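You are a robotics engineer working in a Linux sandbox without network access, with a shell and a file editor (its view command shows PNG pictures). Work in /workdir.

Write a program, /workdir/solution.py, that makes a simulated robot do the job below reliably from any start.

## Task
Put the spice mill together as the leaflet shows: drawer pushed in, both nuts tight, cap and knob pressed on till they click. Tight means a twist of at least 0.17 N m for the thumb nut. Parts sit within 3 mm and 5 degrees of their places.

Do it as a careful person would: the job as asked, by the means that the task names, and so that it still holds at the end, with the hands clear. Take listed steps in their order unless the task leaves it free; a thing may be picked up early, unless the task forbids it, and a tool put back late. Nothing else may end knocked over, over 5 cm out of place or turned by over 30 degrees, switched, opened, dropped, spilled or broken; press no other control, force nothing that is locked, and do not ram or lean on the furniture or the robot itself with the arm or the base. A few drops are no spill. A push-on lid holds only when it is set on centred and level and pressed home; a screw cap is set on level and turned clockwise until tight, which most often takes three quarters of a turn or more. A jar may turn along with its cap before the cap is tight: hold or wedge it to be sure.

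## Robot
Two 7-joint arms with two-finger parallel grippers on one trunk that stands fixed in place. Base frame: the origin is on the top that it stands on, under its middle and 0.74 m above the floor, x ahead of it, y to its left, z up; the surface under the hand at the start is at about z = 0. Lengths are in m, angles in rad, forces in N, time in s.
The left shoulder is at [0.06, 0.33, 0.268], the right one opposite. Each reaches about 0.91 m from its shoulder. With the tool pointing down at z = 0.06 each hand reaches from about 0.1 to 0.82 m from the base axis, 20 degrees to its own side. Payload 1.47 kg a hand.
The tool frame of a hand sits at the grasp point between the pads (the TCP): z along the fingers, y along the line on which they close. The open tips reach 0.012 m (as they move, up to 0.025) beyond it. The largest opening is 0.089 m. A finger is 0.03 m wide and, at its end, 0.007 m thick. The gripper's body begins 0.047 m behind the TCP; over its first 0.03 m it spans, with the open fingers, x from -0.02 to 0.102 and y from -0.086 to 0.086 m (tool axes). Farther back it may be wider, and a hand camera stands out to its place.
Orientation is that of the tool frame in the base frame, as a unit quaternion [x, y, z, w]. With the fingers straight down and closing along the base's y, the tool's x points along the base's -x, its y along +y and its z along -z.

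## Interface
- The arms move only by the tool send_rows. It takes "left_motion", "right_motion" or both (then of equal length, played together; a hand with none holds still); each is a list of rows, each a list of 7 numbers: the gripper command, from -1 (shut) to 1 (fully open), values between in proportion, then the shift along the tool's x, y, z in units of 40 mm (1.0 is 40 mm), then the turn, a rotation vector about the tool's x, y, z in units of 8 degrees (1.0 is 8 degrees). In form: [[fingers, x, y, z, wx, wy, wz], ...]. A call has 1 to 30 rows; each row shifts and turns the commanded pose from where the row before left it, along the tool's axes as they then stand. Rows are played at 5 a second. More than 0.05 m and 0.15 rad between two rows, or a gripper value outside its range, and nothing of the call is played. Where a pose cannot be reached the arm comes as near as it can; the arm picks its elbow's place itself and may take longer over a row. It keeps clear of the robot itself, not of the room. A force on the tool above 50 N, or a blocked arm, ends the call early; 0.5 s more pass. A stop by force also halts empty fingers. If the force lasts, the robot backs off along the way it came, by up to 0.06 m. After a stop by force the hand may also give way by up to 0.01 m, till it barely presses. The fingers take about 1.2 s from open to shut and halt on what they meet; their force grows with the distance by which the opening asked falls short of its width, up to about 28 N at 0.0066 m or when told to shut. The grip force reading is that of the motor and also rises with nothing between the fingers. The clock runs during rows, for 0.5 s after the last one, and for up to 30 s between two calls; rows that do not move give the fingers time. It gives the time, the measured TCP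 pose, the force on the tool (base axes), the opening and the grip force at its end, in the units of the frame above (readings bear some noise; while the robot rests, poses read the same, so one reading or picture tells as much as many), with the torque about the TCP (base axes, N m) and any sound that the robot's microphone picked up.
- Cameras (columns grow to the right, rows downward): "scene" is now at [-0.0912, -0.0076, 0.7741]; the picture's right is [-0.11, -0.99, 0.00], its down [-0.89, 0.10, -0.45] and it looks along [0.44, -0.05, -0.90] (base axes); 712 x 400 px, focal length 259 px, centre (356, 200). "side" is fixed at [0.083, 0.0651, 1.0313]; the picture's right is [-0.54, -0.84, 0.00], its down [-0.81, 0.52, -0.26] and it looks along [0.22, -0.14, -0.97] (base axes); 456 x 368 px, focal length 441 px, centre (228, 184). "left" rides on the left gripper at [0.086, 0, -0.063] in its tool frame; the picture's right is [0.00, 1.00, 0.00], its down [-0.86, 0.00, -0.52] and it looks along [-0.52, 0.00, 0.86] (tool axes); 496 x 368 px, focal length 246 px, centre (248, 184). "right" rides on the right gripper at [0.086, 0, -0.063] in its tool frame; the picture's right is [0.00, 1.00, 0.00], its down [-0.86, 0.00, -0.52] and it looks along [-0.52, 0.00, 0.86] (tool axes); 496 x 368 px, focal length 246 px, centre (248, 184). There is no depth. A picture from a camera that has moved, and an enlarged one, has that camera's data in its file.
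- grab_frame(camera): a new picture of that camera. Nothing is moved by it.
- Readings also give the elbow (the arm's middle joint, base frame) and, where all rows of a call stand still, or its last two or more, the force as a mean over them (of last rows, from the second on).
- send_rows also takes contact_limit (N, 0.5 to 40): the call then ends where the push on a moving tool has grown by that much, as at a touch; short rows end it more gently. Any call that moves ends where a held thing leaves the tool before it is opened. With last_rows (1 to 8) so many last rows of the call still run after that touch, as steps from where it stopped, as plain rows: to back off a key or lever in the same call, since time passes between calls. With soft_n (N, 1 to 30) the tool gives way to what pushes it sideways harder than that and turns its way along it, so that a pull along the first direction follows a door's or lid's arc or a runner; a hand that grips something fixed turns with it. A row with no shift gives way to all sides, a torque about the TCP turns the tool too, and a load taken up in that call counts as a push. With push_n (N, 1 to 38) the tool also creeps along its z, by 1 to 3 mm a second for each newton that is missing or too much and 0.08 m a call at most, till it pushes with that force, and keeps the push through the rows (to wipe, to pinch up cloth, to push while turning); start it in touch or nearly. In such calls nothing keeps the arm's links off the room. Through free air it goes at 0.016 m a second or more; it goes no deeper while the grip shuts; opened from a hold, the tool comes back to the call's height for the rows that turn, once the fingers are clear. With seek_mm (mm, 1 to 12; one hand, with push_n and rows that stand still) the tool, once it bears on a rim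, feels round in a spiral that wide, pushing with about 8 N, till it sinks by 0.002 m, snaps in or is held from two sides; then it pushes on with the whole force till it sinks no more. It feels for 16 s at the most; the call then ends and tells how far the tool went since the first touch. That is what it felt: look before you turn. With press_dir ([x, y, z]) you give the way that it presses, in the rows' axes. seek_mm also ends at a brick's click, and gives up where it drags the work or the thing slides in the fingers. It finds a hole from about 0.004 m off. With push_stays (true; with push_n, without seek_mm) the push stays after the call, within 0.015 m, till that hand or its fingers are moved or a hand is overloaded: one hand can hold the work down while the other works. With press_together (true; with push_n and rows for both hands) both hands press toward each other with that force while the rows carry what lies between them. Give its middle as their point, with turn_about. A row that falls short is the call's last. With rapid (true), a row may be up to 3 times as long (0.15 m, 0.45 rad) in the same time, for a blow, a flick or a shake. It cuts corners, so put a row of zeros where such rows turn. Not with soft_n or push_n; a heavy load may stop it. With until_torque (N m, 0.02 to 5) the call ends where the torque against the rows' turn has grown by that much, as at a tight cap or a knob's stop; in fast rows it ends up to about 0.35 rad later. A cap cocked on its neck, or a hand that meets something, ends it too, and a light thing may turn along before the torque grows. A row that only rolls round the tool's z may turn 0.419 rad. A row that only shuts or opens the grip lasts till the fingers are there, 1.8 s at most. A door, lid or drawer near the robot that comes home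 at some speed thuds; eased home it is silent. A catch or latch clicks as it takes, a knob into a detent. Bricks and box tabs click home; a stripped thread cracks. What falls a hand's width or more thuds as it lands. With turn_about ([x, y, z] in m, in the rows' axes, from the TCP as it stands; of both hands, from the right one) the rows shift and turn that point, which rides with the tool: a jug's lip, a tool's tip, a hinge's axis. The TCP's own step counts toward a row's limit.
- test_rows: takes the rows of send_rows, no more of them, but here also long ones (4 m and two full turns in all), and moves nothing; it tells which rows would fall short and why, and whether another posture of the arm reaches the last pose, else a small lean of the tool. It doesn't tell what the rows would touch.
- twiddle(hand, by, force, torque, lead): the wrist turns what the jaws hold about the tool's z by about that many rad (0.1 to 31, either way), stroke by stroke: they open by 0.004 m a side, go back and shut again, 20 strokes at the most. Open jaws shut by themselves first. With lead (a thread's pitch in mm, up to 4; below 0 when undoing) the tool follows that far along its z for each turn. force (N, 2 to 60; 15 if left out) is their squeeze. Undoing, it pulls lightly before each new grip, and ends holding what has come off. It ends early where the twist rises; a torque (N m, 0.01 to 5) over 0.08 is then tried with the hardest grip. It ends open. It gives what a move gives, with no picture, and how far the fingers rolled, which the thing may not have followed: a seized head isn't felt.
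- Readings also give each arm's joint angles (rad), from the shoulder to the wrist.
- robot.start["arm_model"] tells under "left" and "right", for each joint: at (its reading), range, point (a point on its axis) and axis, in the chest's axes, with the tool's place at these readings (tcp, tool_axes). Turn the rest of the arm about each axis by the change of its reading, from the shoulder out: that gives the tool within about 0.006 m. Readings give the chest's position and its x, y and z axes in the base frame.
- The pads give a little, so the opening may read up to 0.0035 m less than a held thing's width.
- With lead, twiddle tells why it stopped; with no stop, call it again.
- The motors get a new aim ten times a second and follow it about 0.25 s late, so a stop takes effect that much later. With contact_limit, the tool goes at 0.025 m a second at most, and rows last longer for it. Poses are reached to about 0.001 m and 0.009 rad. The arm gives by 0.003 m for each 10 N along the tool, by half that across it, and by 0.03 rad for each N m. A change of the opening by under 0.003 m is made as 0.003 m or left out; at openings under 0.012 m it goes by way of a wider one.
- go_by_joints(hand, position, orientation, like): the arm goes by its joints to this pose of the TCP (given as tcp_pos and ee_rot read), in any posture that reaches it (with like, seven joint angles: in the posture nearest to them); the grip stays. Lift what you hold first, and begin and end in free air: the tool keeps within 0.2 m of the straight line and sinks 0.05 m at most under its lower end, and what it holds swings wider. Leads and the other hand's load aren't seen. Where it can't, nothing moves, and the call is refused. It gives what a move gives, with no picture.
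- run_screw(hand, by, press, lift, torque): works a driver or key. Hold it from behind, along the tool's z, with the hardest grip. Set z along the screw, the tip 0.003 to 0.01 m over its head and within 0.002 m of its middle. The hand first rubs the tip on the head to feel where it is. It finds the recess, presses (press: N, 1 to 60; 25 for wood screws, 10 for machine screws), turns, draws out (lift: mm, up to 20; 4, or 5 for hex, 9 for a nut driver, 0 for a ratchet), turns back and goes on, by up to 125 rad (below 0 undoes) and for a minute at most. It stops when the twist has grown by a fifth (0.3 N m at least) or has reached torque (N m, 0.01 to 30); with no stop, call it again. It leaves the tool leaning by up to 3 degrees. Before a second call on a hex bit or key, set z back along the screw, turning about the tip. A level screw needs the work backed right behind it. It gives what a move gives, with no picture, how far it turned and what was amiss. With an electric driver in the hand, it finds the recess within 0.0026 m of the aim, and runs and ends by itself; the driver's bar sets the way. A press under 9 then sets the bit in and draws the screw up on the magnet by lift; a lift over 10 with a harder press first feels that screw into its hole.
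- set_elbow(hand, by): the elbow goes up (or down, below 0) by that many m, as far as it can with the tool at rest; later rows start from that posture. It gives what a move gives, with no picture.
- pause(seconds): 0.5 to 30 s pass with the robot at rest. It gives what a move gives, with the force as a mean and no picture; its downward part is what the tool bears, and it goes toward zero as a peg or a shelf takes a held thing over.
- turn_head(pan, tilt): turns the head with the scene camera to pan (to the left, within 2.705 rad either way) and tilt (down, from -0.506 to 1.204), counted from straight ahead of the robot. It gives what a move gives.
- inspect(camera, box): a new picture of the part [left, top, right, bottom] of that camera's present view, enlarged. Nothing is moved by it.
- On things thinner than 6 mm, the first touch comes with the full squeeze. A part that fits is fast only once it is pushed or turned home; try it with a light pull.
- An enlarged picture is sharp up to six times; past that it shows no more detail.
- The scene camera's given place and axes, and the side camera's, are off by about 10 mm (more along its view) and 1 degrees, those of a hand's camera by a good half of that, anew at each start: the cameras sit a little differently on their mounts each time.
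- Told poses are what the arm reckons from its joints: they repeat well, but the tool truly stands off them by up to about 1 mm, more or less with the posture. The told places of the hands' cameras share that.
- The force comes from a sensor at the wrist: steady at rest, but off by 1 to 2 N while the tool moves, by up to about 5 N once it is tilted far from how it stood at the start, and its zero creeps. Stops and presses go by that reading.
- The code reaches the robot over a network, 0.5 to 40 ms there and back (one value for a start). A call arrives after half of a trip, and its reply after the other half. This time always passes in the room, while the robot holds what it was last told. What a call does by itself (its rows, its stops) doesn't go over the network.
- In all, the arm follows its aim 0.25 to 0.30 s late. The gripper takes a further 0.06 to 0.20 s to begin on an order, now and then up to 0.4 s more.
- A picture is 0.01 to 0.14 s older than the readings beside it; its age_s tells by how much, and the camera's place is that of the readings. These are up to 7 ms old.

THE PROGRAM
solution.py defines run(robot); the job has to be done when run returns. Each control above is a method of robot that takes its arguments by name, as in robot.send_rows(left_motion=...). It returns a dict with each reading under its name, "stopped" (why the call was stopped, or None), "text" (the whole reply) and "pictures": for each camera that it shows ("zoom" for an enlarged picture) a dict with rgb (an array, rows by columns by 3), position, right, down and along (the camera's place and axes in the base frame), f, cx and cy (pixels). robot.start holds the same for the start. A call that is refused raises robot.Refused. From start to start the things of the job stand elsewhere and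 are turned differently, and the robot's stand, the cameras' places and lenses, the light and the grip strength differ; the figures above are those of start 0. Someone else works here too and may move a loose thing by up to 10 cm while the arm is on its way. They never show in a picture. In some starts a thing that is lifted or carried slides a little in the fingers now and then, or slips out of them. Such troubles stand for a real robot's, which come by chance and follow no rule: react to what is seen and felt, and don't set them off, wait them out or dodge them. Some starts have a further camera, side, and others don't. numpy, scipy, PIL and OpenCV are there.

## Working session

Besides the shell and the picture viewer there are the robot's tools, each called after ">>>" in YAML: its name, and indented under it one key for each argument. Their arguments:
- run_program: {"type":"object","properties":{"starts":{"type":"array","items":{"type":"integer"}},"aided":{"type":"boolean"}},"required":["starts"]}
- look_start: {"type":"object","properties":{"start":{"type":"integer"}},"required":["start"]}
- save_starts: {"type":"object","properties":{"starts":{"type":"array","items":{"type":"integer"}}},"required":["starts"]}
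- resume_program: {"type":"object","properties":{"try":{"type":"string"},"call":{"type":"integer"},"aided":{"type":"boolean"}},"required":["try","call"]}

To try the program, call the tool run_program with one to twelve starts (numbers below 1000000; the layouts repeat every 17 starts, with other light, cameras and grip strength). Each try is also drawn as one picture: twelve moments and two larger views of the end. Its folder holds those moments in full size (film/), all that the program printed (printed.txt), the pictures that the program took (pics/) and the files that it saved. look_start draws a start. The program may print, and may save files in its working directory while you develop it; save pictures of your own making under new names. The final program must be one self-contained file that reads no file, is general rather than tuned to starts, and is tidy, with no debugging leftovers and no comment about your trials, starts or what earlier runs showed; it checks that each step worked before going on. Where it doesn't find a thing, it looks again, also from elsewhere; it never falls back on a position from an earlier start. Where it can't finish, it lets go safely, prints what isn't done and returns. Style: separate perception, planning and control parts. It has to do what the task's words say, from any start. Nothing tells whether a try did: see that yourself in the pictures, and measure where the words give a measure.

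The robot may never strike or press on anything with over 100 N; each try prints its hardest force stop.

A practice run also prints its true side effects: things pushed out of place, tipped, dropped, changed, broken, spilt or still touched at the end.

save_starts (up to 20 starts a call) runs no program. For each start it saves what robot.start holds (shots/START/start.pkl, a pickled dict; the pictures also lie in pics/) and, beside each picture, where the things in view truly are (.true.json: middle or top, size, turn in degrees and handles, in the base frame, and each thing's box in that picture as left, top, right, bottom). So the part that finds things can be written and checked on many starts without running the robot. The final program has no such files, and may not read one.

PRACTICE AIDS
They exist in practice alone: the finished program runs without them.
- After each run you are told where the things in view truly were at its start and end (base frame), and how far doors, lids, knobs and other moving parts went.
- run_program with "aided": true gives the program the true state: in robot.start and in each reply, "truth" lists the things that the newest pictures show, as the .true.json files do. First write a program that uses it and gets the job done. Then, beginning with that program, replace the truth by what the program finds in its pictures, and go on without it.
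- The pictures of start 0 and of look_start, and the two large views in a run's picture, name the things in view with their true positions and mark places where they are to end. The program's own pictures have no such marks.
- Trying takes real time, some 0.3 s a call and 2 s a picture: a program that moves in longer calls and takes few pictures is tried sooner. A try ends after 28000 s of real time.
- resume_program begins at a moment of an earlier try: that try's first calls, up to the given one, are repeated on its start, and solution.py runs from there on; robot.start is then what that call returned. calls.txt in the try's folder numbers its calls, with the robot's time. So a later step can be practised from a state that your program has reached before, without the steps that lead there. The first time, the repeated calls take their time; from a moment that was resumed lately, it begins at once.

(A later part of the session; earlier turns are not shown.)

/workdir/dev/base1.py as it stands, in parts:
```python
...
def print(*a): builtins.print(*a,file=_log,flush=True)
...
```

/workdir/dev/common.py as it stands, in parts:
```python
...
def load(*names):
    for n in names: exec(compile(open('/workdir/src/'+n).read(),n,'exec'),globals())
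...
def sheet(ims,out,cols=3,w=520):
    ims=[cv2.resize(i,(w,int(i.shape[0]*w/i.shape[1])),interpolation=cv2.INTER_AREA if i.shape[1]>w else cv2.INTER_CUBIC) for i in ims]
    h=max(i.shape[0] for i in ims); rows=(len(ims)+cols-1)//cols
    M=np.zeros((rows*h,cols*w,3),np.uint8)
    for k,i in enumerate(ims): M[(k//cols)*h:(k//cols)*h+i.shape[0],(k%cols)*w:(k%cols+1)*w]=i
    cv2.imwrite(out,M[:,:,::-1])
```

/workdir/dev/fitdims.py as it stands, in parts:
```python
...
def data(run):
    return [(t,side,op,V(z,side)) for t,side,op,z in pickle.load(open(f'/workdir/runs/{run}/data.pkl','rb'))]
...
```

>>> run_program:
  starts: [43,44,45,46,47,48,49,50]
  aided: true

```text
start 43: the program ran to its end; ended at 63 s after 61 calls; force stops 0; side effects: none; picture: runs/024_start43/film.png
truly, at the start (base frame, m): spice mill case middle [0.381, 0.012, 0.058], turned 102.0 degrees; mill drawer middle [0.235, -0.274, 0.033], turned 134.0 degrees; cone spindle middle [0.451, 0.253, 0.02], turned -32.0 degrees; burr ring middle [0.427, 0.327, 0.025], turned 173.0 degrees; mill hopper middle [0.246, 0.264, 0.038], turned -99.0 degrees; setting wheel middle [0.436, -0.193, 0.016], turned 166.0 degrees; mill crank middle [0.369, -0.217, 0.025], turned -89.0 degrees; thumb nut middle [0.261, -0.072, 0.023], turned 147.0 degrees; thumb nut middle [0.191, 0.136, 0.023], turned 178.0 degrees; spindle cap middle [0.333, -0.137, 0.02], turned 151.0 degrees; crank knob middle [0.247, 0.036, 0.032], turned 23.0 degrees; spice mill leaflet middle [0.59, 0.051, 0.133], turned -90.0 degrees; spice mill board middle [0.328, 0.022, 0.011], turned -89.0 degrees
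truly, at the end (base frame, m): spice mill case middle [0.381, 0.012, 0.058], turned 102.0 degrees; mill drawer middle [0.235, -0.274, 0.033], turned 134.0 degrees; cone spindle middle [0.451, 0.253, 0.02], turned -32.0 degrees; burr ring middle [0.427, 0.327, 0.025], turned 173.0 degrees; mill hopper middle [0.246, 0.264, 0.038], turned -99.0 degrees; setting wheel middle [0.436, -0.193, 0.016], turned 166.0 degrees; mill crank middle [0.369, -0.217, 0.025], turned -89.0 degrees; thumb nut middle [0.261, -0.072, 0.023], turned 147.0 degrees; thumb nut middle [0.191, 0.136, 0.023], turned 178.0 degrees; spindle cap middle [0.333, -0.137, 0.02], turned 151.0 degrees; crank knob middle [0.247, 0.036, 0.032], turned 23.0 degrees

start 44: the program ran to its end; ended at 64 s after 61 calls; force stops 0; side effects: none; picture: runs/024_start44/film.png
truly, at the start (base frame, m): spice mill case middle [0.365, 0.063, 0.058], turned 88.0 degrees; mill drawer middle [0.186, -0.2, 0.033], turned 26.0 degrees; cone spindle middle [0.465, 0.3, 0.067], turned -33.0 degrees; burr ring middle [0.378, 0.425, 0.025], turned -129.0 degrees; mill hopper middle [0.271, 0.325, 0.038], turned -94.0 degrees; setting wheel middle [0.473, 0.17, 0.012], turned -91.0 degrees; mill crank middle [0.34, -0.14, 0.025], turned -94.0 degrees; thumb nut middle [0.296, -0.059, 0.023], turned -65.0 degrees; thumb nut middle [0.162, -0.044, 0.012], turned -128.0 degrees; spindle cap middle [0.243, -0.049, 0.02], turned 54.0 degrees; crank knob middle [0.223, 0.059, 0.032], turned -31.0 degrees; spice mill leaflet middle [0.608, 0.082, 0.133], turned -92.0 degrees; spice mill board middle [0.321, 0.101, 0.011], turned -94.0 degrees
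truly, at the end (base frame, m): spice mill case middle [0.365, 0.063, 0.058], turned 88.0 degrees; mill drawer middle [0.186, -0.2, 0.033], turned 26.0 degrees; cone spindle middle [0.465, 0.3, 0.067], turned -33.0 degrees; burr ring middle [0.378, 0.425, 0.025], turned -129.0 degrees; mill hopper middle [0.271, 0.325, 0.038], turned -94.0 degrees; setting wheel middle [0.473, 0.17, 0.012], turned -91.0 degrees; mill crank middle [0.34, -0.14, 0.025], turned -94.0 degrees; thumb nut middle [0.296, -0.059, 0.023], turned -65.0 degrees; thumb nut middle [0.162, -0.044, 0.012], turned -128.0 degrees; spindle cap middle [0.243, -0.049, 0.02], turned 54.0 degrees; crank knob middle [0.223, 0.059, 0.032], turned -31.0 degrees

start 45: the program ran to its end; ended at 61 s after 59 calls; force stops 0; side effects: none; picture: runs/024_start45/film.png
truly, at the start (base frame, m): spice mill case middle [0.395, 0.071, 0.058], turned -89.0 degrees; mill drawer middle [0.251, -0.287, 0.03], turned -122.0 degrees; cone spindle middle [0.42, 0.195, 0.067], turned 79.0 degrees; burr ring middle [0.443, 0.301, 0.025], turned -96.0 degrees; mill hopper middle [0.368, 0.415, 0.035], turned -176.0 degrees; setting wheel middle [0.401, -0.07, 0.016], turned -88.0 degrees; mill crank middle [0.435, -0.245, 0.025], turned -81.0 degrees; thumb nut middle [0.159, 0.08, 0.011], turned -94.0 degrees; thumb nut middle [0.248, -0.083, 0.023], turned -89.0 degrees; spindle cap middle [0.303, 0.127, 0.02], turned 88.0 degrees; crank knob middle [0.253, 0.063, 0.032], turned -34.0 degrees; spice mill leaflet middle [0.605, 0.07, 0.133], turned -90.0 degrees; spice mill board middle [0.345, 0.07, 0.011], turned -89.0 degrees
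truly, at the end (base frame, m): spice mill case middle [0.395, 0.071, 0.058], turned -89.0 degrees; mill drawer middle [0.251, -0.287, 0.03], turned -122.0 degrees; cone spindle middle [0.42, 0.195, 0.067], turned 79.0 degrees; burr ring middle [0.443, 0.301, 0.025], turned -96.0 degrees; mill hopper middle [0.368, 0.415, 0.035], turned -176.0 degrees; setting wheel middle [0.401, -0.07, 0.016], turned -88.0 degrees; mill crank middle [0.435, -0.245, 0.025], turned -81.0 degrees; thumb nut middle [0.159, 0.08, 0.011], turned -94.0 degrees; thumb nut middle [0.248, -0.083, 0.023], turned -89.0 degrees; spindle cap middle [0.303, 0.127, 0.02], turned 88.0 degrees; crank knob middle [0.253, 0.063, 0.032], turned -34.0 degrees

start 46: the program ran to its end; ended at 60 s after 61 calls; force stops 0; side effects: none; picture: runs/024_start46/film.png
truly, at the start (base frame, m): spice mill case middle [0.373, 0.044, 0.058], turned -89.0 degrees; mill drawer middle [0.216, -0.301, 0.031], turned 124.0 degrees; cone spindle middle [0.453, 0.226, 0.067], turned 125.0 degrees; burr ring middle [0.456, 0.322, 0.025], turned 90.0 degrees; mill hopper middle [0.184, 0.245, 0.038], turned 88.0 degrees; setting wheel middle [0.383, -0.164, 0.016], turned -73.0 degrees; mill crank middle [0.422, -0.254, 0.025], turned 172.0 degrees; thumb nut middle [0.287, 0.022, 0.023], turned 10.0 degrees; thumb nut middle [0.35, -0.11, 0.023], turned -105.0 degrees; spindle cap middle [0.202, -0.007, 0.02], turned 75.0 degrees; crank knob middle [0.333, 0.171, 0.032], turned -25.0 degrees; spice mill board middle [0.323, 0.044, 0.011], turned -89.0 degrees; spice mill leaflet middle [0.606, 0.03, 0.133], turned -88.0 degrees
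truly, at the end (base frame, m): spice mill case middle [0.373, 0.044, 0.058], turned -89.0 degrees; mill drawer middle [0.216, -0.301, 0.031], turned 124.0 degrees; cone spindle middle [0.453, 0.226, 0.067], turned 125.0 degrees; burr ring middle [0.456, 0.322, 0.025], turned 90.0 degrees; mill hopper middle [0.184, 0.245, 0.038], turned 88.0 degrees; setting wheel middle [0.383, -0.164, 0.016], turned -73.0 degrees; mill crank middle [0.422, -0.254, 0.025], turned 172.0 degrees; thumb nut middle [0.287, 0.022, 0.023], turned 10.0 degrees; thumb nut middle [0.35, -0.11, 0.023], turned -105.0 degrees; spindle cap middle [0.202, -0.007, 0.02], turned 75.0 degrees; crank knob middle [0.333, 0.171, 0.032], turned -25.0 degrees

start 47: the program ran to its end; ended at 62 s after 61 calls; force stops 0; side effects: none; picture: runs/024_start47/film.png
truly, at the start (base frame, m): spice mill case middle [0.374, 0.038, 0.058], turned -88.0 degrees; mill drawer middle [0.266, -0.241, 0.033], turned -137.0 degrees; cone spindle middle [0.516, -0.086, 0.044], turned -100.0 degrees; burr ring middle [0.419, 0.263, 0.025], turned 66.0 degrees; mill hopper middle [0.222, 0.252, 0.038], turned -114.0 degrees; setting wheel middle [0.373, -0.16, 0.016], turned -3.0 degrees; mill crank middle [0.417, -0.259, 0.025], turned -89.0 degrees; thumb nut middle [0.261, -0.067, 0.023], turned -44.0 degrees; thumb nut middle [0.224, 0.065, 0.023], turned 139.0 degrees; spindle cap middle [0.358, -0.091, 0.02], turned -152.0 degrees; crank knob middle [0.34, 0.18, 0.032], turned -157.0 degrees; spice mill leaflet middle [0.611, 0.017, 0.133], turned -89.0 degrees; spice mill board middle [0.324, 0.036, 0.011], turned -88.0 degrees
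truly, at the end (base frame, m): spice mill case middle [0.374, 0.038, 0.058], turned -88.0 degrees; mill drawer middle [0.266, -0.241, 0.033], turned -137.0 degrees; cone spindle middle [0.516, -0.086, 0.044], turned -100.0 degrees; burr ring middle [0.419, 0.263, 0.025], turned 66.0 degrees; mill hopper middle [0.222, 0.252, 0.038], turned -114.0 degrees; setting wheel middle [0.373, -0.16, 0.016], turned -3.0 degrees; mill crank middle [0.417, -0.259, 0.025], turned -89.0 degrees; thumb nut middle [0.261, -0.067, 0.023], turned -44.0 degrees; thumb nut middle [0.224, 0.065, 0.023], turned 139.0 degrees; spindle cap middle [0.358, -0.091, 0.02], turned -152.0 degrees; crank knob middle [0.34, 0.18, 0.032], turned -157.0 degrees

start 48: the program ran to its end; ended at 60 s after 61 calls; force stops 0; side effects: none; picture: runs/024_start48/film.png
truly, at the start (base frame, m): spice mill case middle [0.38, 0.02, 0.058], turned -90.0 degrees; mill drawer middle [0.269, -0.288, 0.033], turned 29.0 degrees; cone spindle middle [0.443, 0.145, 0.067], turned -156.0 degrees; burr ring middle [0.413, 0.249, 0.025], turned 114.0 degrees; mill hopper middle [0.287, 0.26, 0.038], turned -73.0 degrees; setting wheel middle [0.437, -0.157, 0.016], turned -163.0 degrees; mill crank middle [0.387, -0.267, 0.025], turned -77.0 degrees; thumb nut middle [0.295, -0.112, 0.023], turned -155.0 degrees; thumb nut middle [0.2, -0.129, 0.023], turned -164.0 degrees; spindle cap middle [0.291, 0.003, 0.02], turned -85.0 degrees; crank knob middle [0.196, 0.089, 0.032], turned -47.0 degrees; spice mill leaflet middle [0.6, 0.042, 0.133], turned -93.0 degrees; spice mill board middle [0.33, 0.02, 0.011], turned -90.0 degrees
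truly, at the end (base frame, m): spice mill case middle [0.38, 0.02, 0.058], turned -90.0 degrees; mill drawer middle [0.269, -0.288, 0.033], turned 29.0 degrees; cone spindle middle [0.443, 0.145, 0.067], turned -156.0 degrees; burr ring middle [0.413, 0.249, 0.025], turned 114.0 degrees; mill hopper middle [0.287, 0.26, 0.038], turned -73.0 degrees; setting wheel middle [0.437, -0.157, 0.016], turned -163.0 degrees; mill crank middle [0.387, -0.267, 0.025], turned -77.0 degrees; thumb nut middle [0.295, -0.112, 0.023], turned -155.0 degrees; thumb nut middle [0.2, -0.129, 0.023], turned -164.0 degrees; spindle cap middle [0.291, 0.003, 0.02], turned -85.0 degrees; crank knob middle [0.196, 0.089, 0.032], turned -47.0 degrees

start 49: the program ran to its end; ended at 63 s after 61 calls; force stops 0; side effects: none; picture: runs/024_start49/film.png
truly, at the start (base frame, m): spice mill case middle [0.313, -0.076, 0.058], turned -11.0 degrees; mill drawer middle [0.21, -0.34, 0.033], turned -90.0 degrees; cone spindle middle [0.347, 0.132, 0.067], turned -48.0 degrees; burr ring middle [0.364, 0.261, 0.02], turned 67.0 degrees; mill hopper middle [0.199, 0.091, 0.038], turned -25.0 degrees; setting wheel middle [0.408, -0.197, 0.016], turned -117.0 degrees; mill crank middle [0.344, -0.364, 0.025], turned 47.0 degrees; thumb nut middle [0.223, -0.209, 0.023], turned -11.0 degrees; thumb nut middle [0.175, -0.127, 0.023], turned 147.0 degrees; spindle cap middle [0.228, -0.429, 0.01], turned -179.0 degrees; crank knob middle [0.153, -0.237, 0.032], turned 89.0 degrees; spice mill leaflet middle [0.554, -0.117, 0.133], turned -89.0 degrees; spice mill board middle [0.28, -0.08, 0.011], turned -90.0 degrees
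truly, at the end (base frame, m): spice mill case middle [0.313, -0.076, 0.058], turned -11.0 degrees; mill drawer middle [0.21, -0.34, 0.033], turned -90.0 degrees; cone spindle middle [0.347, 0.132, 0.067], turned -48.0 degrees; burr ring middle [0.364, 0.261, 0.02], turned 67.0 degrees; mill hopper middle [0.199, 0.091, 0.038], turned -25.0 degrees; setting wheel middle [0.408, -0.197, 0.016], turned -117.0 degrees; mill crank middle [0.344, -0.364, 0.025], turned 47.0 degrees; thumb nut middle [0.223, -0.209, 0.023], turned -11.0 degrees; thumb nut middle [0.175, -0.127, 0.023], turned 147.0 degrees; spindle cap middle [0.228, -0.429, 0.01], turned -179.0 degrees; crank knob middle [0.153, -0.237, 0.032], turned 89.0 degrees

start 50: the program ran to its end; ended at 61 s after 61 calls; force stops 0; side effects: none; picture: runs/024_start50/film.png
truly, at the start (base frame, m): spice mill case middle [0.38, 0.009, 0.058], turned -88.0 degrees; mill drawer middle [0.239, -0.316, 0.033], turned -109.0 degrees; cone spindle middle [0.461, 0.191, 0.067], turned -83.0 degrees; burr ring middle [0.448, 0.312, 0.025], turned -23.0 degrees; mill hopper middle [0.202, 0.21, 0.038], turned 163.0 degrees; setting wheel middle [0.393, -0.177, 0.016], turned 142.0 degrees; mill crank middle [0.434, -0.265, 0.025], turned 79.0 degrees; thumb nut middle [0.289, -0.057, 0.023], turned -36.0 degrees; thumb nut middle [0.268, 0.038, 0.023], turned 96.0 degrees; spindle cap middle [0.192, -0.044, 0.02], turned -26.0 degrees; crank knob middle [0.338, 0.219, 0.032], turned 57.0 degrees; spice mill leaflet middle [0.605, 0.02, 0.133], turned -90.0 degrees; spice mill board middle [0.33, 0.008, 0.011], turned -88.0 degrees
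truly, at the end (base frame, m): spice mill case middle [0.38, 0.009, 0.058], turned -88.0 degrees; mill drawer middle [0.239, -0.316, 0.033], turned -109.0 degrees; cone spindle middle [0.461, 0.191, 0.067], turned -83.0 degrees; burr ring middle [0.448, 0.312, 0.025], turned -23.0 degrees; mill hopper middle [0.202, 0.21, 0.038], turned 163.0 degrees; setting wheel middle [0.393, -0.177, 0.016], turned 142.0 degrees; mill crank middle [0.434, -0.265, 0.025], turned 79.0 degrees; thumb nut middle [0.289, -0.057, 0.023], turned -36.0 degrees; thumb nut middle [0.268, 0.038, 0.023], turned 96.0 degrees; spindle cap middle [0.192, -0.044, 0.02], turned -26.0 degrees; crank knob middle [0.338, 0.219, 0.032], turned 57.0 degrees
```

```bash
cd /workdir; cat dev/fitdims.py dev/fitfing.py dev/fitparts.py dev/common.py dev/mont.py
```

```text
import common; common.load('a_geometry.py')
from common import *
GREEN,BRASS,RED,WOOD,STEEL,DARK,PINE,BLACK=range(8)
class V:
    def __init__(s,d,cam):
        s.d=d; s.cam=cam; U,_,W=np.linalg.svd(np.array([d['right'],d['down'],d['along']]).T); s.told=Pose(d['position'],U@W)
        s.f=d['f']; s.c=np.array([d['cx'],d['cy']])-0.5; s.rgb=d['rgb']
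        s.img=cv2.GaussianBlur(np.sqrt(d['rgb'].astype(np.float32)/255),(0,0),0.8); s.pose=s.told; s.own=np.zeros(6)
    def set(s,corr): 
        s.pose=(s.told*Pose(corr[:3],turn(corr[3:]))).stepped(s.own)
    def proj(s,P):
        q=s.pose.local(P); return q[:,:2]/q[:,2:]*s.f+s.c,q
def match(v,P,T,L):
    uv,q=v.proj(P); t=v.proj(P+T*0.01)[0]-uv; t/=np.linalg.norm(t,axis=1)[:,None]+1e-12; n=np.c_[-t[:,1],t[:,0]]
    s=np.arange(-L-2,L+3); prof=0
    for k in (-1.5,0,1.5):
        g=(uv[:,None]+n[:,None]*s[None,:,None]+t[:,None]*k).astype(np.float32)
        prof=prof+cv2.remap(v.img,g[...,0],g[...,1],cv2.INTER_LINEAR,borderMode=cv2.BORDER_REPLICATE)/3
    e=np.linalg.norm(prof[:,2:]-prof[:,:-2],axis=2)/2
    pk=(e[:,1:-1]>=e[:,:-2])&(e[:,1:-1]>e[:,2:]); sc=np.where(pk,np.minimum(e[:,1:-1],0.04)*np.exp(-0.5*(s[2:-2]/(0.6*L))**2),0)
    k=sc.argmax(1); i=np.arange(len(k)); a,b,c=e[i,k],e[i,k+1],e[i,k+2]
    off=s[2:-2][k]+np.clip(0.5*(a-c)/np.minimum(a-2*b+c,-1e-9),-.5,.5)
    h,w=v.img.shape[:2]; ok=(uv>3).all(1)&(uv[:,0]<w-4)&(uv[:,1]<h-4)&(sc.max(1)>0)
    wgt=np.clip((b-0.005)/0.015,0,1)*ok
    g=np.c_[n*v.f/q[:,2:],-(n*q[:,:2]).sum(1)*v.f/q[:,2]**2]@v.pose.R.T
    return off,wgt,g,uv,n
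def fit(build,dims,free,groups,corr,fitcam=False,sched=(14,10,8,6,4,3,3,2,2),own=(0.3e-3,0.0005),dimsig=3.0,count=500,verbose=True):
    """groups: list of [pose, sig6, views]"""
    cams=sorted(corr); views=[v for g in groups for v in g[2]]
    nd=len(free); o_p=nd; o_c=o_p+6*len(groups); o_v=o_c+6*len(cams); N=o_v+6*len(views)
    d0=dict(dims); p0=[g[0] for g in groups]
    for L in sched:
        cache={}
        H=np.zeros((N,N)); b=np.zeros(N); rs=[]; vi=0
        for gi,G in enumerate(groups):
            pose,sig,vs=G[:3]; bf=G[3] if len(G)>3 else build
            if bf not in cache:
                m=bf(**dims); cache[bf]=(m,[bf(**{**dims,k:dims[k]+0.01}).points-m.points for k in free])
            m,dm=cache[bf]
            for v in vs:
                v.set(corr[v.cam]); eye=pose.local(v.pose.p); P,T,w0=m.outline(eye,count); e,sh=m.last
                X=pose(P); off,w,g,uv,n=match(v,X,T@pose.R.T,L)
                J=np.zeros((len(X),N))
                for k in range(nd): J[:,k]=(((dm[k][m.edges[e,0]]*(1-sh[:,None])+dm[k][m.edges[e,1]]*sh[:,None])@pose.R.T)*g).sum(1)/0.01
                J[:,o_p+6*gi:o_p+6*gi+6]=np.c_[g,np.cross(X-pose.p,g)]
                Jc=-np.c_[g,np.cross(X-v.pose.p,g)]; ci=cams.index(v.cam)
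                J[:,o_c+6*ci:o_c+6*ci+6]=np.c_[Jc[:,:3]@v.pose.R,Jc[:,3:]@v.pose.R]; J[:,o_v+6*vi:o_v+6*vi+6]=Jc
                w=w*w0/(1+(off/(0.35*L))**2)**2/(0.35*L)**2*0.3
                H+=J.T@(J*w[:,None]); b+=J.T@(w*off); rs.append(np.median(np.abs(off[w>0])) if (w>0).any() else -1); v.dbg=(uv,n,off,w)
                so=np.r_[[own[0]]*3,[own[1]]*3] if not getattr(v,'fixed',0) else np.full(6,1e-6); sl=slice(o_v+6*vi,o_v+6*vi+6); H[sl,sl]+=np.diag(so**-2); b[sl]-=v.own/so**2; vi+=1
            sl=slice(o_p+6*gi,o_p+6*gi+6); sig=np.array(sig); H[sl,sl]+=np.diag(sig**-2.); b[sl]-=p0[gi].step_to(pose)/sig**2
        for k,name in enumerate(free): H[k,k]+=dimsig**-2; b[k]-=(dims[name]-d0[name])/dimsig**2
        for ci,c in enumerate(cams):
            sl=slice(o_c+6*ci,o_c+6*ci+6); sig=np.r_[[.005]*3,[.01]*3] if fitcam else np.full(6,1e-7)
            H[sl,sl]+=np.diag(sig**-2); 
            if fitcam: b[sl]-=corr[c]/sig**2
        x=np.linalg.solve(H,b)
        for k,name in enumerate(free): dims[name]+=x[k]
        for gi,g in enumerate(groups): g[0]=g[0].stepped(x[o_p+6*gi:o_p+6*gi+6])
        for ci,c in enumerate(cams): corr[c]=corr[c]+x[o_c+6*ci:o_c+6*ci+6]
        for vi,v in enumerate(views): v.own=v.own+x[o_v+6*vi:o_v+6*vi+6]
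    sd=np.sqrt(np.diag(np.linalg.inv(H)))
    if verbose:
        print('res',np.round(rs,2)); print(' '.join(f'{k}={dims[k]:.2f}({sd[i]:.2f})' for i,k in enumerate(free)))
        for g in groups[:4]: print('pose',g[0].p*1000,round(g[0].yaw/DEG,2),round(g[0].tilt/DEG,2))
    for v in views: v.set(corr[v.cam])
def draw(v,m,pose,k=2,gamma=0.7):
    im=cv2.resize((255*(v.rgb/255.)**gamma).astype(np.uint8),None,fx=k,fy=k,interpolation=cv2.INTER_CUBIC)
    P,T,w=m.outline(pose.local(v.pose.p),900); uv,_=v.proj(pose(P))
    for p in uv: cv2.circle(im,(int(((p[0]+.5)*k-.5)*16),int(((p[1]+.5)*k-.5)*16)),20,(255,0,255),-1,cv2.LINE_AA,4)
    return im
def case(W=90,Dp=60,top=75,tt=8,bt=6,ww=84,wd=54,hole=21,sx=74,sr=3,sh=91,bz=55,br=11,bh=4.5,ow=41,oh=46,bw=90,bd=60,**k):
    s=[block((-bw,bw),(-bd,bd),(0,bt),GREEN),block((-ww,-ow),(-wd,wd),(bt,top-tt),DARK),block((ow,ww),(-wd,wd),(bt,top-tt),DARK),block((-ow,ow),(-wd,-wd+6),(oh,top-tt),DARK),block((-ow,ow),(wd-6,wd),(bt,top-tt),DARK)]
    pts,f,mt=lathe([(hole,top-tt),(99,top-tt),(99,top),(hole,top)],GREEN)
    r=np.hypot(pts[:,0],pts[:,1]); out=r>0.09; k=np.arange(len(pts))%32; a=k*np.pi/16; d=np.c_[np.cos(a),np.sin(a)]; d/=np.abs(d).max(1)[:,None]
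    pts[out,:2]=(d*[W*MM,Dp*MM])[out]; s.append((pts,f,mt))
    s+=[lathe([(0,top),(sr,top),(sr,sh-1),(sr-1,sh),(0,sh)],STEEL,(x,0,0),sides=16) for x in(-sx,sx)]+[cylinder(br,bz-8,bz,BRASS,bore=bh)]
    return Mesh(*s)
def defaults(f):
    import inspect; return {k:float(p.default) for k,p in inspect.signature(f).parameters.items() if isinstance(p.default,(int,float))}
def data(run):
    return [(t,side,op,V(z,side)) for t,side,op,z in pickle.load(open(f'/workdir/runs/{run}/data.pkl','rb'))]
if __name__=='__main__':
  for run in ('007_start0','007_start17'):
    D=data(run); vs=[v for t,s,o,v in D if t=='case']; corr={'left':np.zeros(6),'right':np.zeros(6)}; dims=defaults(case)
    G=[[level([.38,-.03,.012],-np.pi/2),[.003,.003,.001,.002,.002,.02],vs]]
    fit(case,dims,['top'],G,corr,True,sched=(24,24,18,14,10,8))
    fit(case,dims,list(dims),G,corr,True,own=(0.5e-3,0.001))
    print({k:np.r_[c[:3]*1000,c[3:]/DEG] for k,c in corr.items()})
    print(np.array([np.r_[v.own[:3]*1000,v.own[3:]/DEG] for v in vs]))
    pickle.dump(corr,open(f'/workdir/dev/corr_{run}.pkl','wb'))
    if run.endswith('t0'): sheet([draw(v,case(**dims),G[0][0]) for v in [vs[i] for i in (0,2,7,15)]],'/workdir/pics/m.png',2,800)
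from fitdims import *
a=np.arcsin(0.5157); MOUNT=Pose([0.086,0,-0.063],np.array([[0,1,0],[-np.cos(a),0,-np.sin(a)],[-np.sin(a),0,np.cos(a)]]).T)
def finger_build(op):
    def f(tip=12.1,fw=16.0,pw=15.0,pt=2.0,ft=7.0,ptip=1.0,gap=0.0,bk=12.5,bz0=13.0,bw2=10.0,fl=41.,off=9.0,**k):
        h=op*500; z=tip+np.sqrt(55**2-(h-off)**2)-np.sqrt(55**2-(44.35-off)**2); h=h+gap
        s=[]
        for g in(-1,1):
            s+=[block((-pw,pw),(g*h,g*(h+pt)),(z-fl+2,z-ptip),BLACK),block((-fw,fw),(g*(h+pt),g*(h+ft)),(z-fl,z),BLACK),block((-bw2,bw2),(g*(h+ft),g*(h+bk)),(z-fl,z-bz0),BLACK)]
        m=Mesh(*s); m.creases[:]=False
        old=m.outline
        def outline(eye,count):
            P,T,w=old(eye,count); w=w*(P[:,2]>(z-27)*MM); return P,T,w
        m.outline=outline
        return m
    return f
if __name__=='__main__':
    corr={};G=[];FG=[]
    dims=defaults(case); dims.update(W=89,Dp=59.5,top=77,tt=9,bt=8,ww=83,wd=55,hole=21.4,sx=74.5,bz=58,br=13.6,bh=4.7); fd=defaults(finger_build(0)); dims.update(fd)
    for run in ('007_start0','007_start17'):
        D=data(run); c=pickle.load(open(f'corr_{run}.pkl','rb'))
        for t,s,o,v in D: v.cam=run+s
        for s in c: corr[run+s]=c[s]
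        G.append([level([.38,-.03,.012],-np.pi/2),[.003,.003,.0005,.002,.002,.02],[v for t,s,o,v in D if t=='case']])
        for t,s,o,v in D:
            if t=="fingers" and o>0.01: v.fixed=1; FG.append([v.told*MOUNT.inverse(),[1e-6]*6,[v],finger_build(o)])
    fit(case,dims,["W","Dp","sx"],G+FG,corr,True,sched=(12,8,8,6,4,4))

    fit(case,dims,list(dims),G+FG,corr,True,own=(0.5e-3,0.001),sched=(3,3,3,2,2,2,2,2))
    for k,c in corr.items(): print(k,np.r_[c[:3]*1000,c[3:]/DEG])
    for g in G: print(np.array([np.r_[v.own[:3]*1000,v.own[3:]/DEG] for v in g[2]]).std(0))
    pickle.dump(corr,open('corr.pkl','wb'))
    sheet([draw(g[2][0],g[3](**dims),g[0],gamma=.5) for g in [FG[i] for i in (0,2,9,11)]],'/workdir/pics/m.png',2,800)
from fitdims import *
def spindle(pr=3.8,pl=9.0,cr=16.5,cz=28.,cr2=9.,sr=5.,s1=89.,sq=3.5,s2=100.,tr=3.,top=109.,**k):
    return Mesh(lathe([(0,0),(pr-1.2,0),(pr,2),(pr,pl),(cr,pl),(cr2,cz),(sr,cz),(sr,s1),(0,s1)],STEEL),block((-sq,sq),(-sq,sq),(s1,s2),STEEL),lathe([(0,s2),(tr,s2),(tr,top-1),(tr-.8,top),(0,top)],STEEL,sides=16))
def ring(r0=20.5,z1=15.,r1=27.6,top=25.,ri=14.5,ri0=18.,rm=12.5,zm=17.,**k):
    return Mesh(lathe([(ri0,0),(r0,0),(r0,z1),(r1,z1),(r1,top),(ri,top),(rm,zm)],STEEL))
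def hopper(rb=32.,zb=14.,rn=21.,zn=19.,rt=37.,zt=42.,rti=34.,rni=17.,hub=10.,h0=34.,h1=52.,bore=5.5,aw=10.,ah=5.,ex=74.,er=12.5,eh=3.7,bw=4.,b1=40.,**k):
    return Mesh(lathe([(rb-3,0),(rb,0),(rb,zb),(rn+2,zn),(rni,zn),(rni,zb-3),(rb-3,zb-3)],GREEN),lathe([(rni,zn),(rn,zn),(rt,zt),(rti,zt)],BRASS),cylinder(hub,h0,h1,GREEN,bore=bore),
      *[b for g in(-1,1) for b in(block((g*(rb-2),g*(ex-6)),(-aw,aw),(0,ah-.05),GREEN),cylinder(er,0,ah,GREEN,(g*ex,0,0),bore=eh),block((-bw,bw),(g*(hub-1),g*(rti-1)),(h0,b1),GREEN))])
def wheel(r=16.5,h=8.,bore=6.,**k): return Mesh(cylinder(r,0,h,BRASS,bore=bore))
def crank(hr=11.,hh=10.,sq=3.8,w0=7.,w1=5.,ah=5.,L=82.,er=9.,eh=6.,pr=3.2,top=26.,**k):
    pts,f,mt=cylinder(hr,0,hh,GREEN,bore=1); r=np.hypot(pts[:,0],pts[:,1]); a=(np.arange(len(pts))%32)*np.pi/16; d=np.c_[np.cos(a),np.sin(a)]; d/=np.abs(d).max(1)[:,None]
    pts[r<.002,:2]=(d*sq*MM)[r<.002]
    return Mesh((pts,f,mt),prism([(7,-w0),(L-3,-w1),(L-3,w1),(7,w0)],0,ah,GREEN),cylinder(er,0,eh,GREEN,(L,0,0)),lathe([(0,eh),(pr,eh),(pr,top-1),(pr-.8,top),(0,top)],STEEL,(L,0,0),sides=16))
def nut(r0=8.5,z1=9.,r1=11.7,z2=21.,top=22.,r2=10.5,bore=3.8,**k): return Mesh(lathe([(0,12),(bore,12),(bore,0),(r0,0),(r0,z1),(r1,z1),(r1,z2),(r2,top),(0,top)],BRASS))
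def cap(r=10.,h=16.,bore=3.6,**k): return Mesh(lathe([(0,10),(bore,10),(bore,0),(r,0),(r,h),(0,h)],RED))
def knob(r0=9.5,z1=19.,r1=11.,z2=24.,r2=15.,z3=32.,r3=14.5,z4=37.5,r4=11.5,top=40.,r5=7.,bore=4.,**k): return Mesh(lathe([(0,18),(bore,18),(bore,0),(r0,0),(r0,z1),(r2,z2),(r3,z3),(r4,z4),(r5,top),(0,top)],WOOD))
def drawer(fw=47.,fh=42.,f0=0.,ft=7.,bw=40.,bh=36.,bl=95.,wt=4.,ch=2.,cl=6.,kz=21.,kr=11.,sr=3.5,k0=12.,k1=24.,fl=3.,bk=3.,**k):
    s=[block((-fw,fw),(-ft,0),(f0,fh),DARK),block((-bw+wt,bw-wt),(bl-bk-wt,bl-bk),(0,bh),PINE),block((-bw+wt,bw-wt),(0,bl-bk-wt),(0,fl),PINE),
       prism([(bw-wt,0),(bw,0),(bw,bl-cl),(bw-ch,bl),(bw-wt,bl)],0,bh,PINE),prism([(-bw,0),(wt-bw,0),(wt-bw,bl),(ch-bw,bl),(-bw,bl-cl)],0,bh,PINE),
       lathe([(0,0),(sr,0),(sr,k0-1),(kr-3,k0-.5),(kr,k0+3),(kr,k1-4),(kr-3,k1-.7),(0,k1)],BRASS,(0,-ft,kz),-EY,sides=24)]
    return Mesh(*s)
corr=pickle.load(open('corr.pkl','rb'))
D0=data('007_start0'); D1=data('007_start17')
for D,r in((D0,'007_start0'),(D1,'007_start17')):
    for t,s,o,v in D: v.cam=r+s
def old(run,ks,side): return [V(pic(f'/workdir/runs/{run}/pics/{k:03d}_zoom.png'),'007_start0'+side) for k in ks]
def get(tag): return [v for D in(D0,D1) for t,s,o,v in D if t==tag]
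FLAT=[.002,.002,.0001,.001,.001,.05]
J={'spindle':(spindle,level([.426,.122,.012],7*DEG),old('004_start0',[11,13,15],'left')),
'ring':(ring,level([.381,.277,.012]),old('004_start0',[18,20,22],'left')),
'hopper':(hopper,level([.225,.194,.012],-156*DEG),old('004_start0',[25,27,29],'left')),
'wheel':(wheel,level([.468,-.154,.012]),old('005_start0',[22,26],'right')),
'crank':(crank,level([.411,-.314,.012],159*DEG)*Pose([-.040,0,0]),old('005_start0',[31,36],'right')),
'nut':(nut,level([.256,-.156,.012]),old('005_start0',[51],'right')),
'knob':(knob,level([.204,-.101,.012]),old('005_start0',[56],'right')),
'drawer':(drawer,level([.207,-.291,.012],63*DEG)*Pose([0,-.032,0]),old('005_start0',[42,46],'right'))}
if __name__=='__main__':
  ims=[]
  for name in sys.argv[1:]:
    b,pose,vs=J[name]; vs=vs+get(name); dims=defaults(b); G=[[pose,FLAT,vs]]; print('==',name)
    fit(b,dims,[],G,corr,sched=(16,12,10),verbose=False,own=(.0004,.0005))
    fit(b,dims,list(dims),G,corr,sched=(16,14,12,10,8,8,6,5,4,3,3,3),own=(.0004,.0005))
    sel=np.linspace(0,len(vs)-1,4).round().astype(int)
    ims+=[draw(vs[i],b(**dims),G[0][0]) for i in sel]
  sheet(ims,'/workdir/pics/m.png',4,440)
import sys, json, pickle, glob, time, os
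import numpy as np, cv2
from scipy.spatial.transform import Rotation
np.set_printoptions(precision=3,suppress=True,linewidth=170)
def load(*names):
    for n in names: exec(compile(open('/workdir/src/'+n).read(),n,'exec'),globals())
def pic(path):
    d=json.load(open(path.replace('.png','.json')))
    d={k:(np.array(v) if isinstance(v,list) else v) for k,v in d.items()}
    d['rgb']=cv2.imread(path)[:,:,::-1].copy(); return d
def sheet(ims,out,cols=3,w=520):
    ims=[cv2.resize(i,(w,int(i.shape[0]*w/i.shape[1])),interpolation=cv2.INTER_AREA if i.shape[1]>w else cv2.INTER_CUBIC) for i in ims]
    h=max(i.shape[0] for i in ims); rows=(len(ims)+cols-1)//cols
    M=np.zeros((rows*h,cols*w,3),np.uint8)
    for k,i in enumerate(ims): M[(k//cols)*h:(k//cols)*h+i.shape[0],(k%cols)*w:(k%cols+1)*w]=i
    cv2.imwrite(out,M[:,:,::-1])
import sys
from PIL import Image, ImageDraw
def mont(files,out,cols=3,w=520):
    ims=[Image.open(f).convert('RGB') for f in files]
    ims=[i.resize((w,int(i.height*w/i.width)),Image.LANCZOS) for i in ims]
    h=max(i.height for i in ims); rows=(len(ims)+cols-1)//cols
    M=Image.new('RGB',(cols*w,rows*h))
    for k,i in enumerate(ims):
        M.paste(i,((k%cols)*w,(k//cols)*h)); ImageDraw.Draw(M).text(((k%cols)*w+3,(k//cols)*h+3),'/'.join(files[k].split('/')[-3::2]),fill=(255,255,0))
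    M.save(out)
if __name__=='__main__':
    mont(sys.argv[4:],sys.argv[1],int(sys.argv[2]),int(sys.argv[3]))
```

```bash
cd /workdir
cat > dev/t.py <<'E'
import sys; sys.path.insert(0,'/workdir/dev')
from common import *
def ds(l): return pickle.load(open(glob.glob(f'/workdir/runs/02[34]_start{34+l}/data.pkl')[0],'rb'))
D,T=ds(3)
for t,s,p,o,z in D:
    zz=z[0][0] if isinstance(z,list) else z
    print(t,s,o,{k:(np.round(v,3) if k!='rgb' else v.shape) for k,v in zz.items()})
print(T[0]); print(T[3])
mos=lambda z: np.vstack([np.hstack([t['rgb'] for t in row]) for row in z])
cv2.imwrite('/workdir/pics/m.png',mos(D[0][4])[:,:,::-1])
print([(t['cx'],t['cy'],t['f']) for row in D[0][4] for t in row])
print([(t['cx'],t['cy'],t['f']) for row in D[1][4] for t in row])
E
python3 dev/t.py
```

```text
head scene None {'position': array([-0.092, -0.   ,  0.773]), 'right': array([-0.001, -1.   ,  0.   ]), 'down': array([-0.9  ,  0.001, -0.436]), 'along': array([ 0.436, -0.   , -0.9  ]), 'f': np.float64(993.8), 'cx': np.float64(1068.0), 'cy': np.float64(400.0), 'age_s': np.float64(0.092), 'rgb': (400, 712, 3)}
survey left 0.0888 {'position': array([0.476, 0.199, 0.454]), 'right': array([ 0.001, -1.   ,  0.   ]), 'down': array([-0.919, -0.001,  0.394]), 'along': array([-0.394, -0.   , -0.919]), 'f': np.float64(491.8), 'cx': np.float64(496.0), 'cy': np.float64(368.0), 'age_s': np.float64(0.108), 'rgb': (368, 496, 3)}
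case left 0.0888 {'position': array([ 0.536, -0.132,  0.318]), 'right': array([-0.694, -0.72 ,  0.001]), 'down': array([-0.541,  0.523,  0.658]), 'along': array([-0.474,  0.456, -0.753]), 'f': np.float64(578.0), 'cx': np.float64(251.5), 'cy': np.float64(184.0), 'age_s': np.float64(0.099), 'rgb': (368, 496, 3)}
case left 0.0888 {'position': array([0.399, 0.049, 0.398]), 'right': array([ 0.828, -0.561, -0.004]), 'down': array([-0.558, -0.823,  0.108]), 'along': array([-0.064, -0.088, -0.994]), 'f': np.float64(576.4), 'cx': np.float64(246.8), 'cy': np.float64(185.2), 'age_s': np.float64(0.115), 'rgb': (368, 496, 3)}
case left 0.0888 {'position': array([0.472, 0.226, 0.31 ]), 'right': array([ 0.913, -0.407, -0.005]), 'down': array([-0.293, -0.666,  0.686]), 'along': array([-0.283, -0.625, -0.728]), 'f': np.float64(575.3), 'cx': np.float64(248.0), 'cy': np.float64(185.2), 'age_s': np.float64(0.095), 'rgb': (368, 496, 3)}
case left 0.0888 {'position': array([0.392, 0.007, 0.399]), 'right': array([-0.695, -0.719, -0.003]), 'down': array([-0.718,  0.694,  0.056]), 'along': array([-0.038,  0.041, -0.998]), 'f': np.float64(578.0), 'cx': np.float64(246.8), 'cy': np.float64(186.4), 'age_s': np.float64(0.086), 'rgb': (368, 496, 3)}
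case left 0.0888 {'position': array([ 0.352, -0.001,  0.398]), 'right': array([-0.59 ,  0.807, -0.002]), 'down': array([0.803, 0.587, 0.106]), 'along': array([ 0.087,  0.061, -0.994]), 'f': np.float64(578.0), 'cx': np.float64(249.2), 'cy': np.float64(186.4), 'age_s': np.float64(0.102), 'rgb': (368, 496, 3)}
case left 0.0888 {'position': array([ 0.177, -0.079,  0.31 ]), 'right': array([-0.438,  0.899, -0.   ]), 'down': array([0.656, 0.319, 0.684]), 'along': array([ 0.615,  0.299, -0.73 ]), 'f': np.float64(578.0), 'cx': np.float64(249.2), 'cy': np.float64(186.4), 'age_s': np.float64(0.115), 'rgb': (368, 496, 3)}
fingers left 0.0888 {'position': array([0.35 , 0.306, 0.303]), 'right': array([ 1.   , -0.   ,  0.002]), 'down': array([-0.001, -0.856,  0.517]), 'along': array([ 0.001, -0.517, -0.856]), 'f': np.float64(412.0), 'cx': np.float64(248.0), 'cy': np.float64(59.7), 'age_s': np.float64(0.109), 'rgb': (368, 496, 3)}
fingers left 0.0309 {'position': array([0.35 , 0.306, 0.303]), 'right': array([ 1.   , -0.   ,  0.002]), 'down': array([-0.001, -0.856,  0.517]), 'along': array([ 0.001, -0.517, -0.856]), 'f': np.float64(609.8), 'cx': np.float64(248.0), 'cy': np.float64(35.2), 'age_s': np.float64(0.098), 'rgb': (368, 496, 3)}
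mast left 0.0888 {'position': array([0.348, 0.145, 0.329]), 'right': array([ 0.644, -0.765,  0.002]), 'down': array([-0.481, -0.402,  0.779]), 'along': array([-0.595, -0.503, -0.626]), 'f': np.float64(245.9), 'cx': np.float64(248.0), 'cy': np.float64(184.0), 'age_s': np.float64(0.091), 'rgb': (368, 496, 3)}
survey right 0.0888 {'position': array([ 0.477, -0.2  ,  0.455]), 'right': array([-0.001, -1.   ,  0.006]), 'down': array([-0.92 ,  0.003,  0.392]), 'along': array([-0.392, -0.005, -0.92 ]), 'f': np.float64(491.8), 'cx': np.float64(496.0), 'cy': np.float64(368.0), 'age_s': np.float64(0.087), 'rgb': (368, 496, 3)}
case right 0.0888 {'position': array([0.527, 0.181, 0.319]), 'right': array([ 0.739, -0.674,  0.003]), 'down': array([-0.508, -0.555,  0.659]), 'along': array([-0.442, -0.488, -0.752]), 'f': np.float64(578.0), 'cx': np.float64(249.2), 'cy': np.float64(184.0), 'age_s': np.float64(0.108), 'rgb': (368, 496, 3)}
case right 0.0888 {'position': array([0.35 , 0.038, 0.399]), 'right': array([0.536, 0.844, 0.   ]), 'down': array([ 0.839, -0.533,  0.11 ]), 'along': array([ 0.093, -0.058, -0.994]), 'f': np.float64(578.0), 'cx': np.float64(249.2), 'cy': np.float64(186.4), 'age_s': np.float64(0.104), 'rgb': (368, 496, 3)}
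case right 0.0888 {'position': array([0.172, 0.106, 0.312]), 'right': array([ 0.382,  0.924, -0.006]), 'down': array([ 0.676, -0.275,  0.683]), 'along': array([ 0.629, -0.266, -0.73 ]), 'f': np.float64(576.4), 'cx': np.float64(246.8), 'cy': np.float64(185.2), 'age_s': np.float64(0.107), 'rgb': (368, 496, 3)}
case right 0.0888 {'position': array([0.393, 0.033, 0.4  ]), 'right': array([ 0.737, -0.675, -0.001]), 'down': array([-0.674, -0.736,  0.054]), 'along': array([-0.038, -0.039, -0.998]), 'f': np.float64(578.0), 'cx': np.float64(249.2), 'cy': np.float64(184.0), 'age_s': np.float64(0.108), 'rgb': (368, 496, 3)}
case right 0.0888 {'position': array([ 0.402, -0.008,  0.399]), 'right': array([-0.793, -0.61 ,  0.005]), 'down': array([-0.606,  0.789,  0.105]), 'along': array([-0.068,  0.08 , -0.994]), 'f': np.float64(575.3), 'cx': np.float64(250.3), 'cy': np.float64(184.0), 'age_s': np.float64(0.114), 'rgb': (368, 496, 3)}
case right 0.0888 {'position': array([ 0.485, -0.18 ,  0.312]), 'right': array([-0.886, -0.463,  0.004]), 'down': array([-0.335,  0.647,  0.685]), 'along': array([-0.32 ,  0.606, -0.729]), 'f': np.float64(578.0), 'cx': np.float64(249.2), 'cy': np.float64(186.4), 'age_s': np.float64(0.094), 'rgb': (368, 496, 3)}
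fingers right 0.0888 {'position': array([ 0.351, -0.266,  0.303]), 'right': array([-1.   , -0.005, -0.001]), 'down': array([-0.005,  0.856,  0.516]), 'along': array([-0.002,  0.516, -0.856]), 'f': np.float64(412.0), 'cx': np.float64(248.0), 'cy': np.float64(59.7), 'age_s': np.float64(0.085), 'rgb': (368, 496, 3)}
fingers right 0.03 {'position': array([ 0.35 , -0.267,  0.303]), 'right': array([-1.   , -0.001, -0.   ]), 'down': array([-0.001,  0.856,  0.516]), 'along': array([ 0.   ,  0.516, -0.856]), 'f': np.float64(609.8), 'cx': np.float64(248.0), 'cy': np.float64(35.2), 'age_s': np.float64(0.098), 'rgb': (368, 496, 3)}
mast right 0.0888 {'position': array([ 0.349, -0.146,  0.331]), 'right': array([-0.642, -0.767,  0.001]), 'down': array([-0.482,  0.405,  0.776]), 'along': array([-0.596,  0.498, -0.63 ]), 'f': np.float64(245.9), 'cx': np.float64(248.0), 'cy': np.float64(184.0), 'age_s': np.float64(0.102), 'rgb': (368, 496, 3)}
{'name': 'spice mill case', 'centre': [0.38, 0.02, 0.058], 'size': [0.18, 0.12, 0.091], 'yaw': -90.0, 'tilt': 0, 'foot_top_z': [0.012, 0.103]}
{'name': 'burr ring', 'centre': [0.386, 0.372, 0.024], 'size': [0.056, 0.056, 0.025], 'yaw': 17.0, 'tilt': 63, 'foot_top_z': [-0.016, 0.063]}
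[(1068.0, 400.0, 993.8), (356.0, 400.0, 993.8), (-356.0, 400.0, 993.8), (1068.0, 0.0, 993.8), (356.0, 0.0, 993.8), (-356.0, 0.0, 993.8)]
[(496.0, 368.0, 491.8), (0.0, 368.0, 491.8), (496.0, 0.0, 491.8), (0.0, 0.0, 491.8)]
```

View /workdir/pics/m.png

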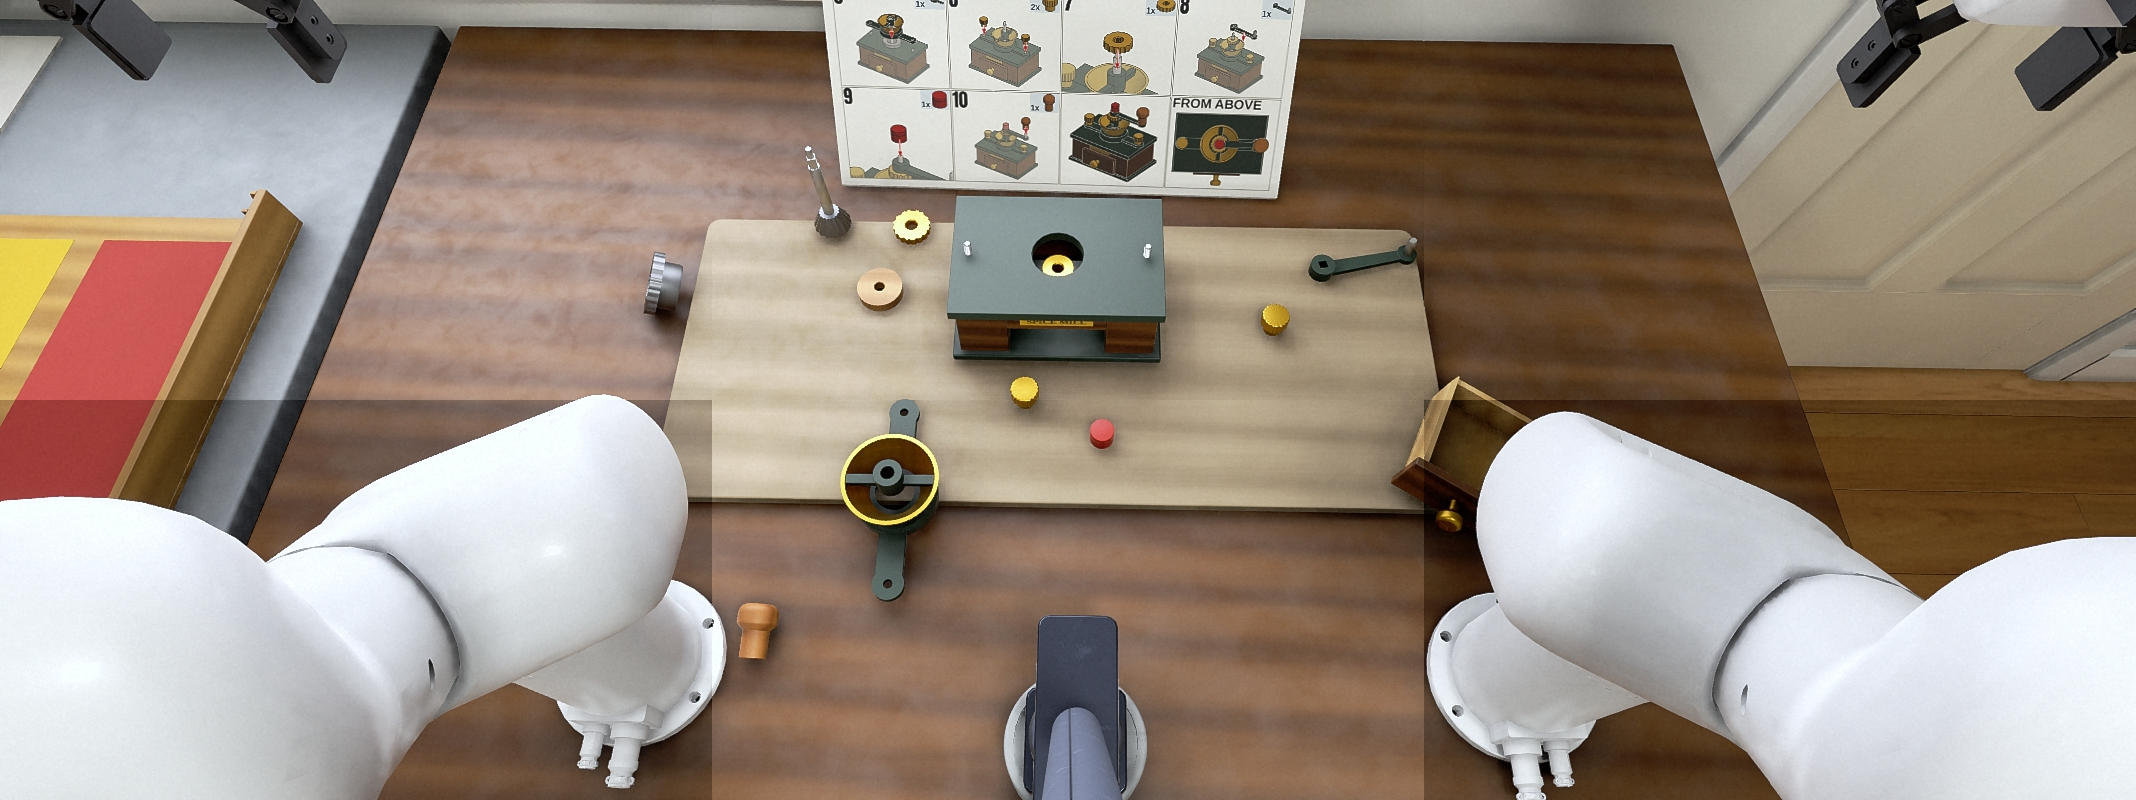

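```bash
cd /workdir; cat >> dev/common.py <<'E'
def ds(l): return pickle.load(open(glob.glob(f'/workdir/runs/02[34]_start{34+l}/data.pkl')[0],'rb'))
def mos(z): return np.vstack([np.hstack([t['rgb'] for t in row]) for row in z])
E
cat > dev/t.py <<'E'
from common import *
D,T=ds(3)
sheet([mos(z) for t,s,p,o,z in D if t=='survey']+[z['rgb'] for t,s,p,o,z in D if t=='mast'],'/workdir/pics/m.png',2,900)
E
cd dev; python3 t.py
```

```text
(no output)
```

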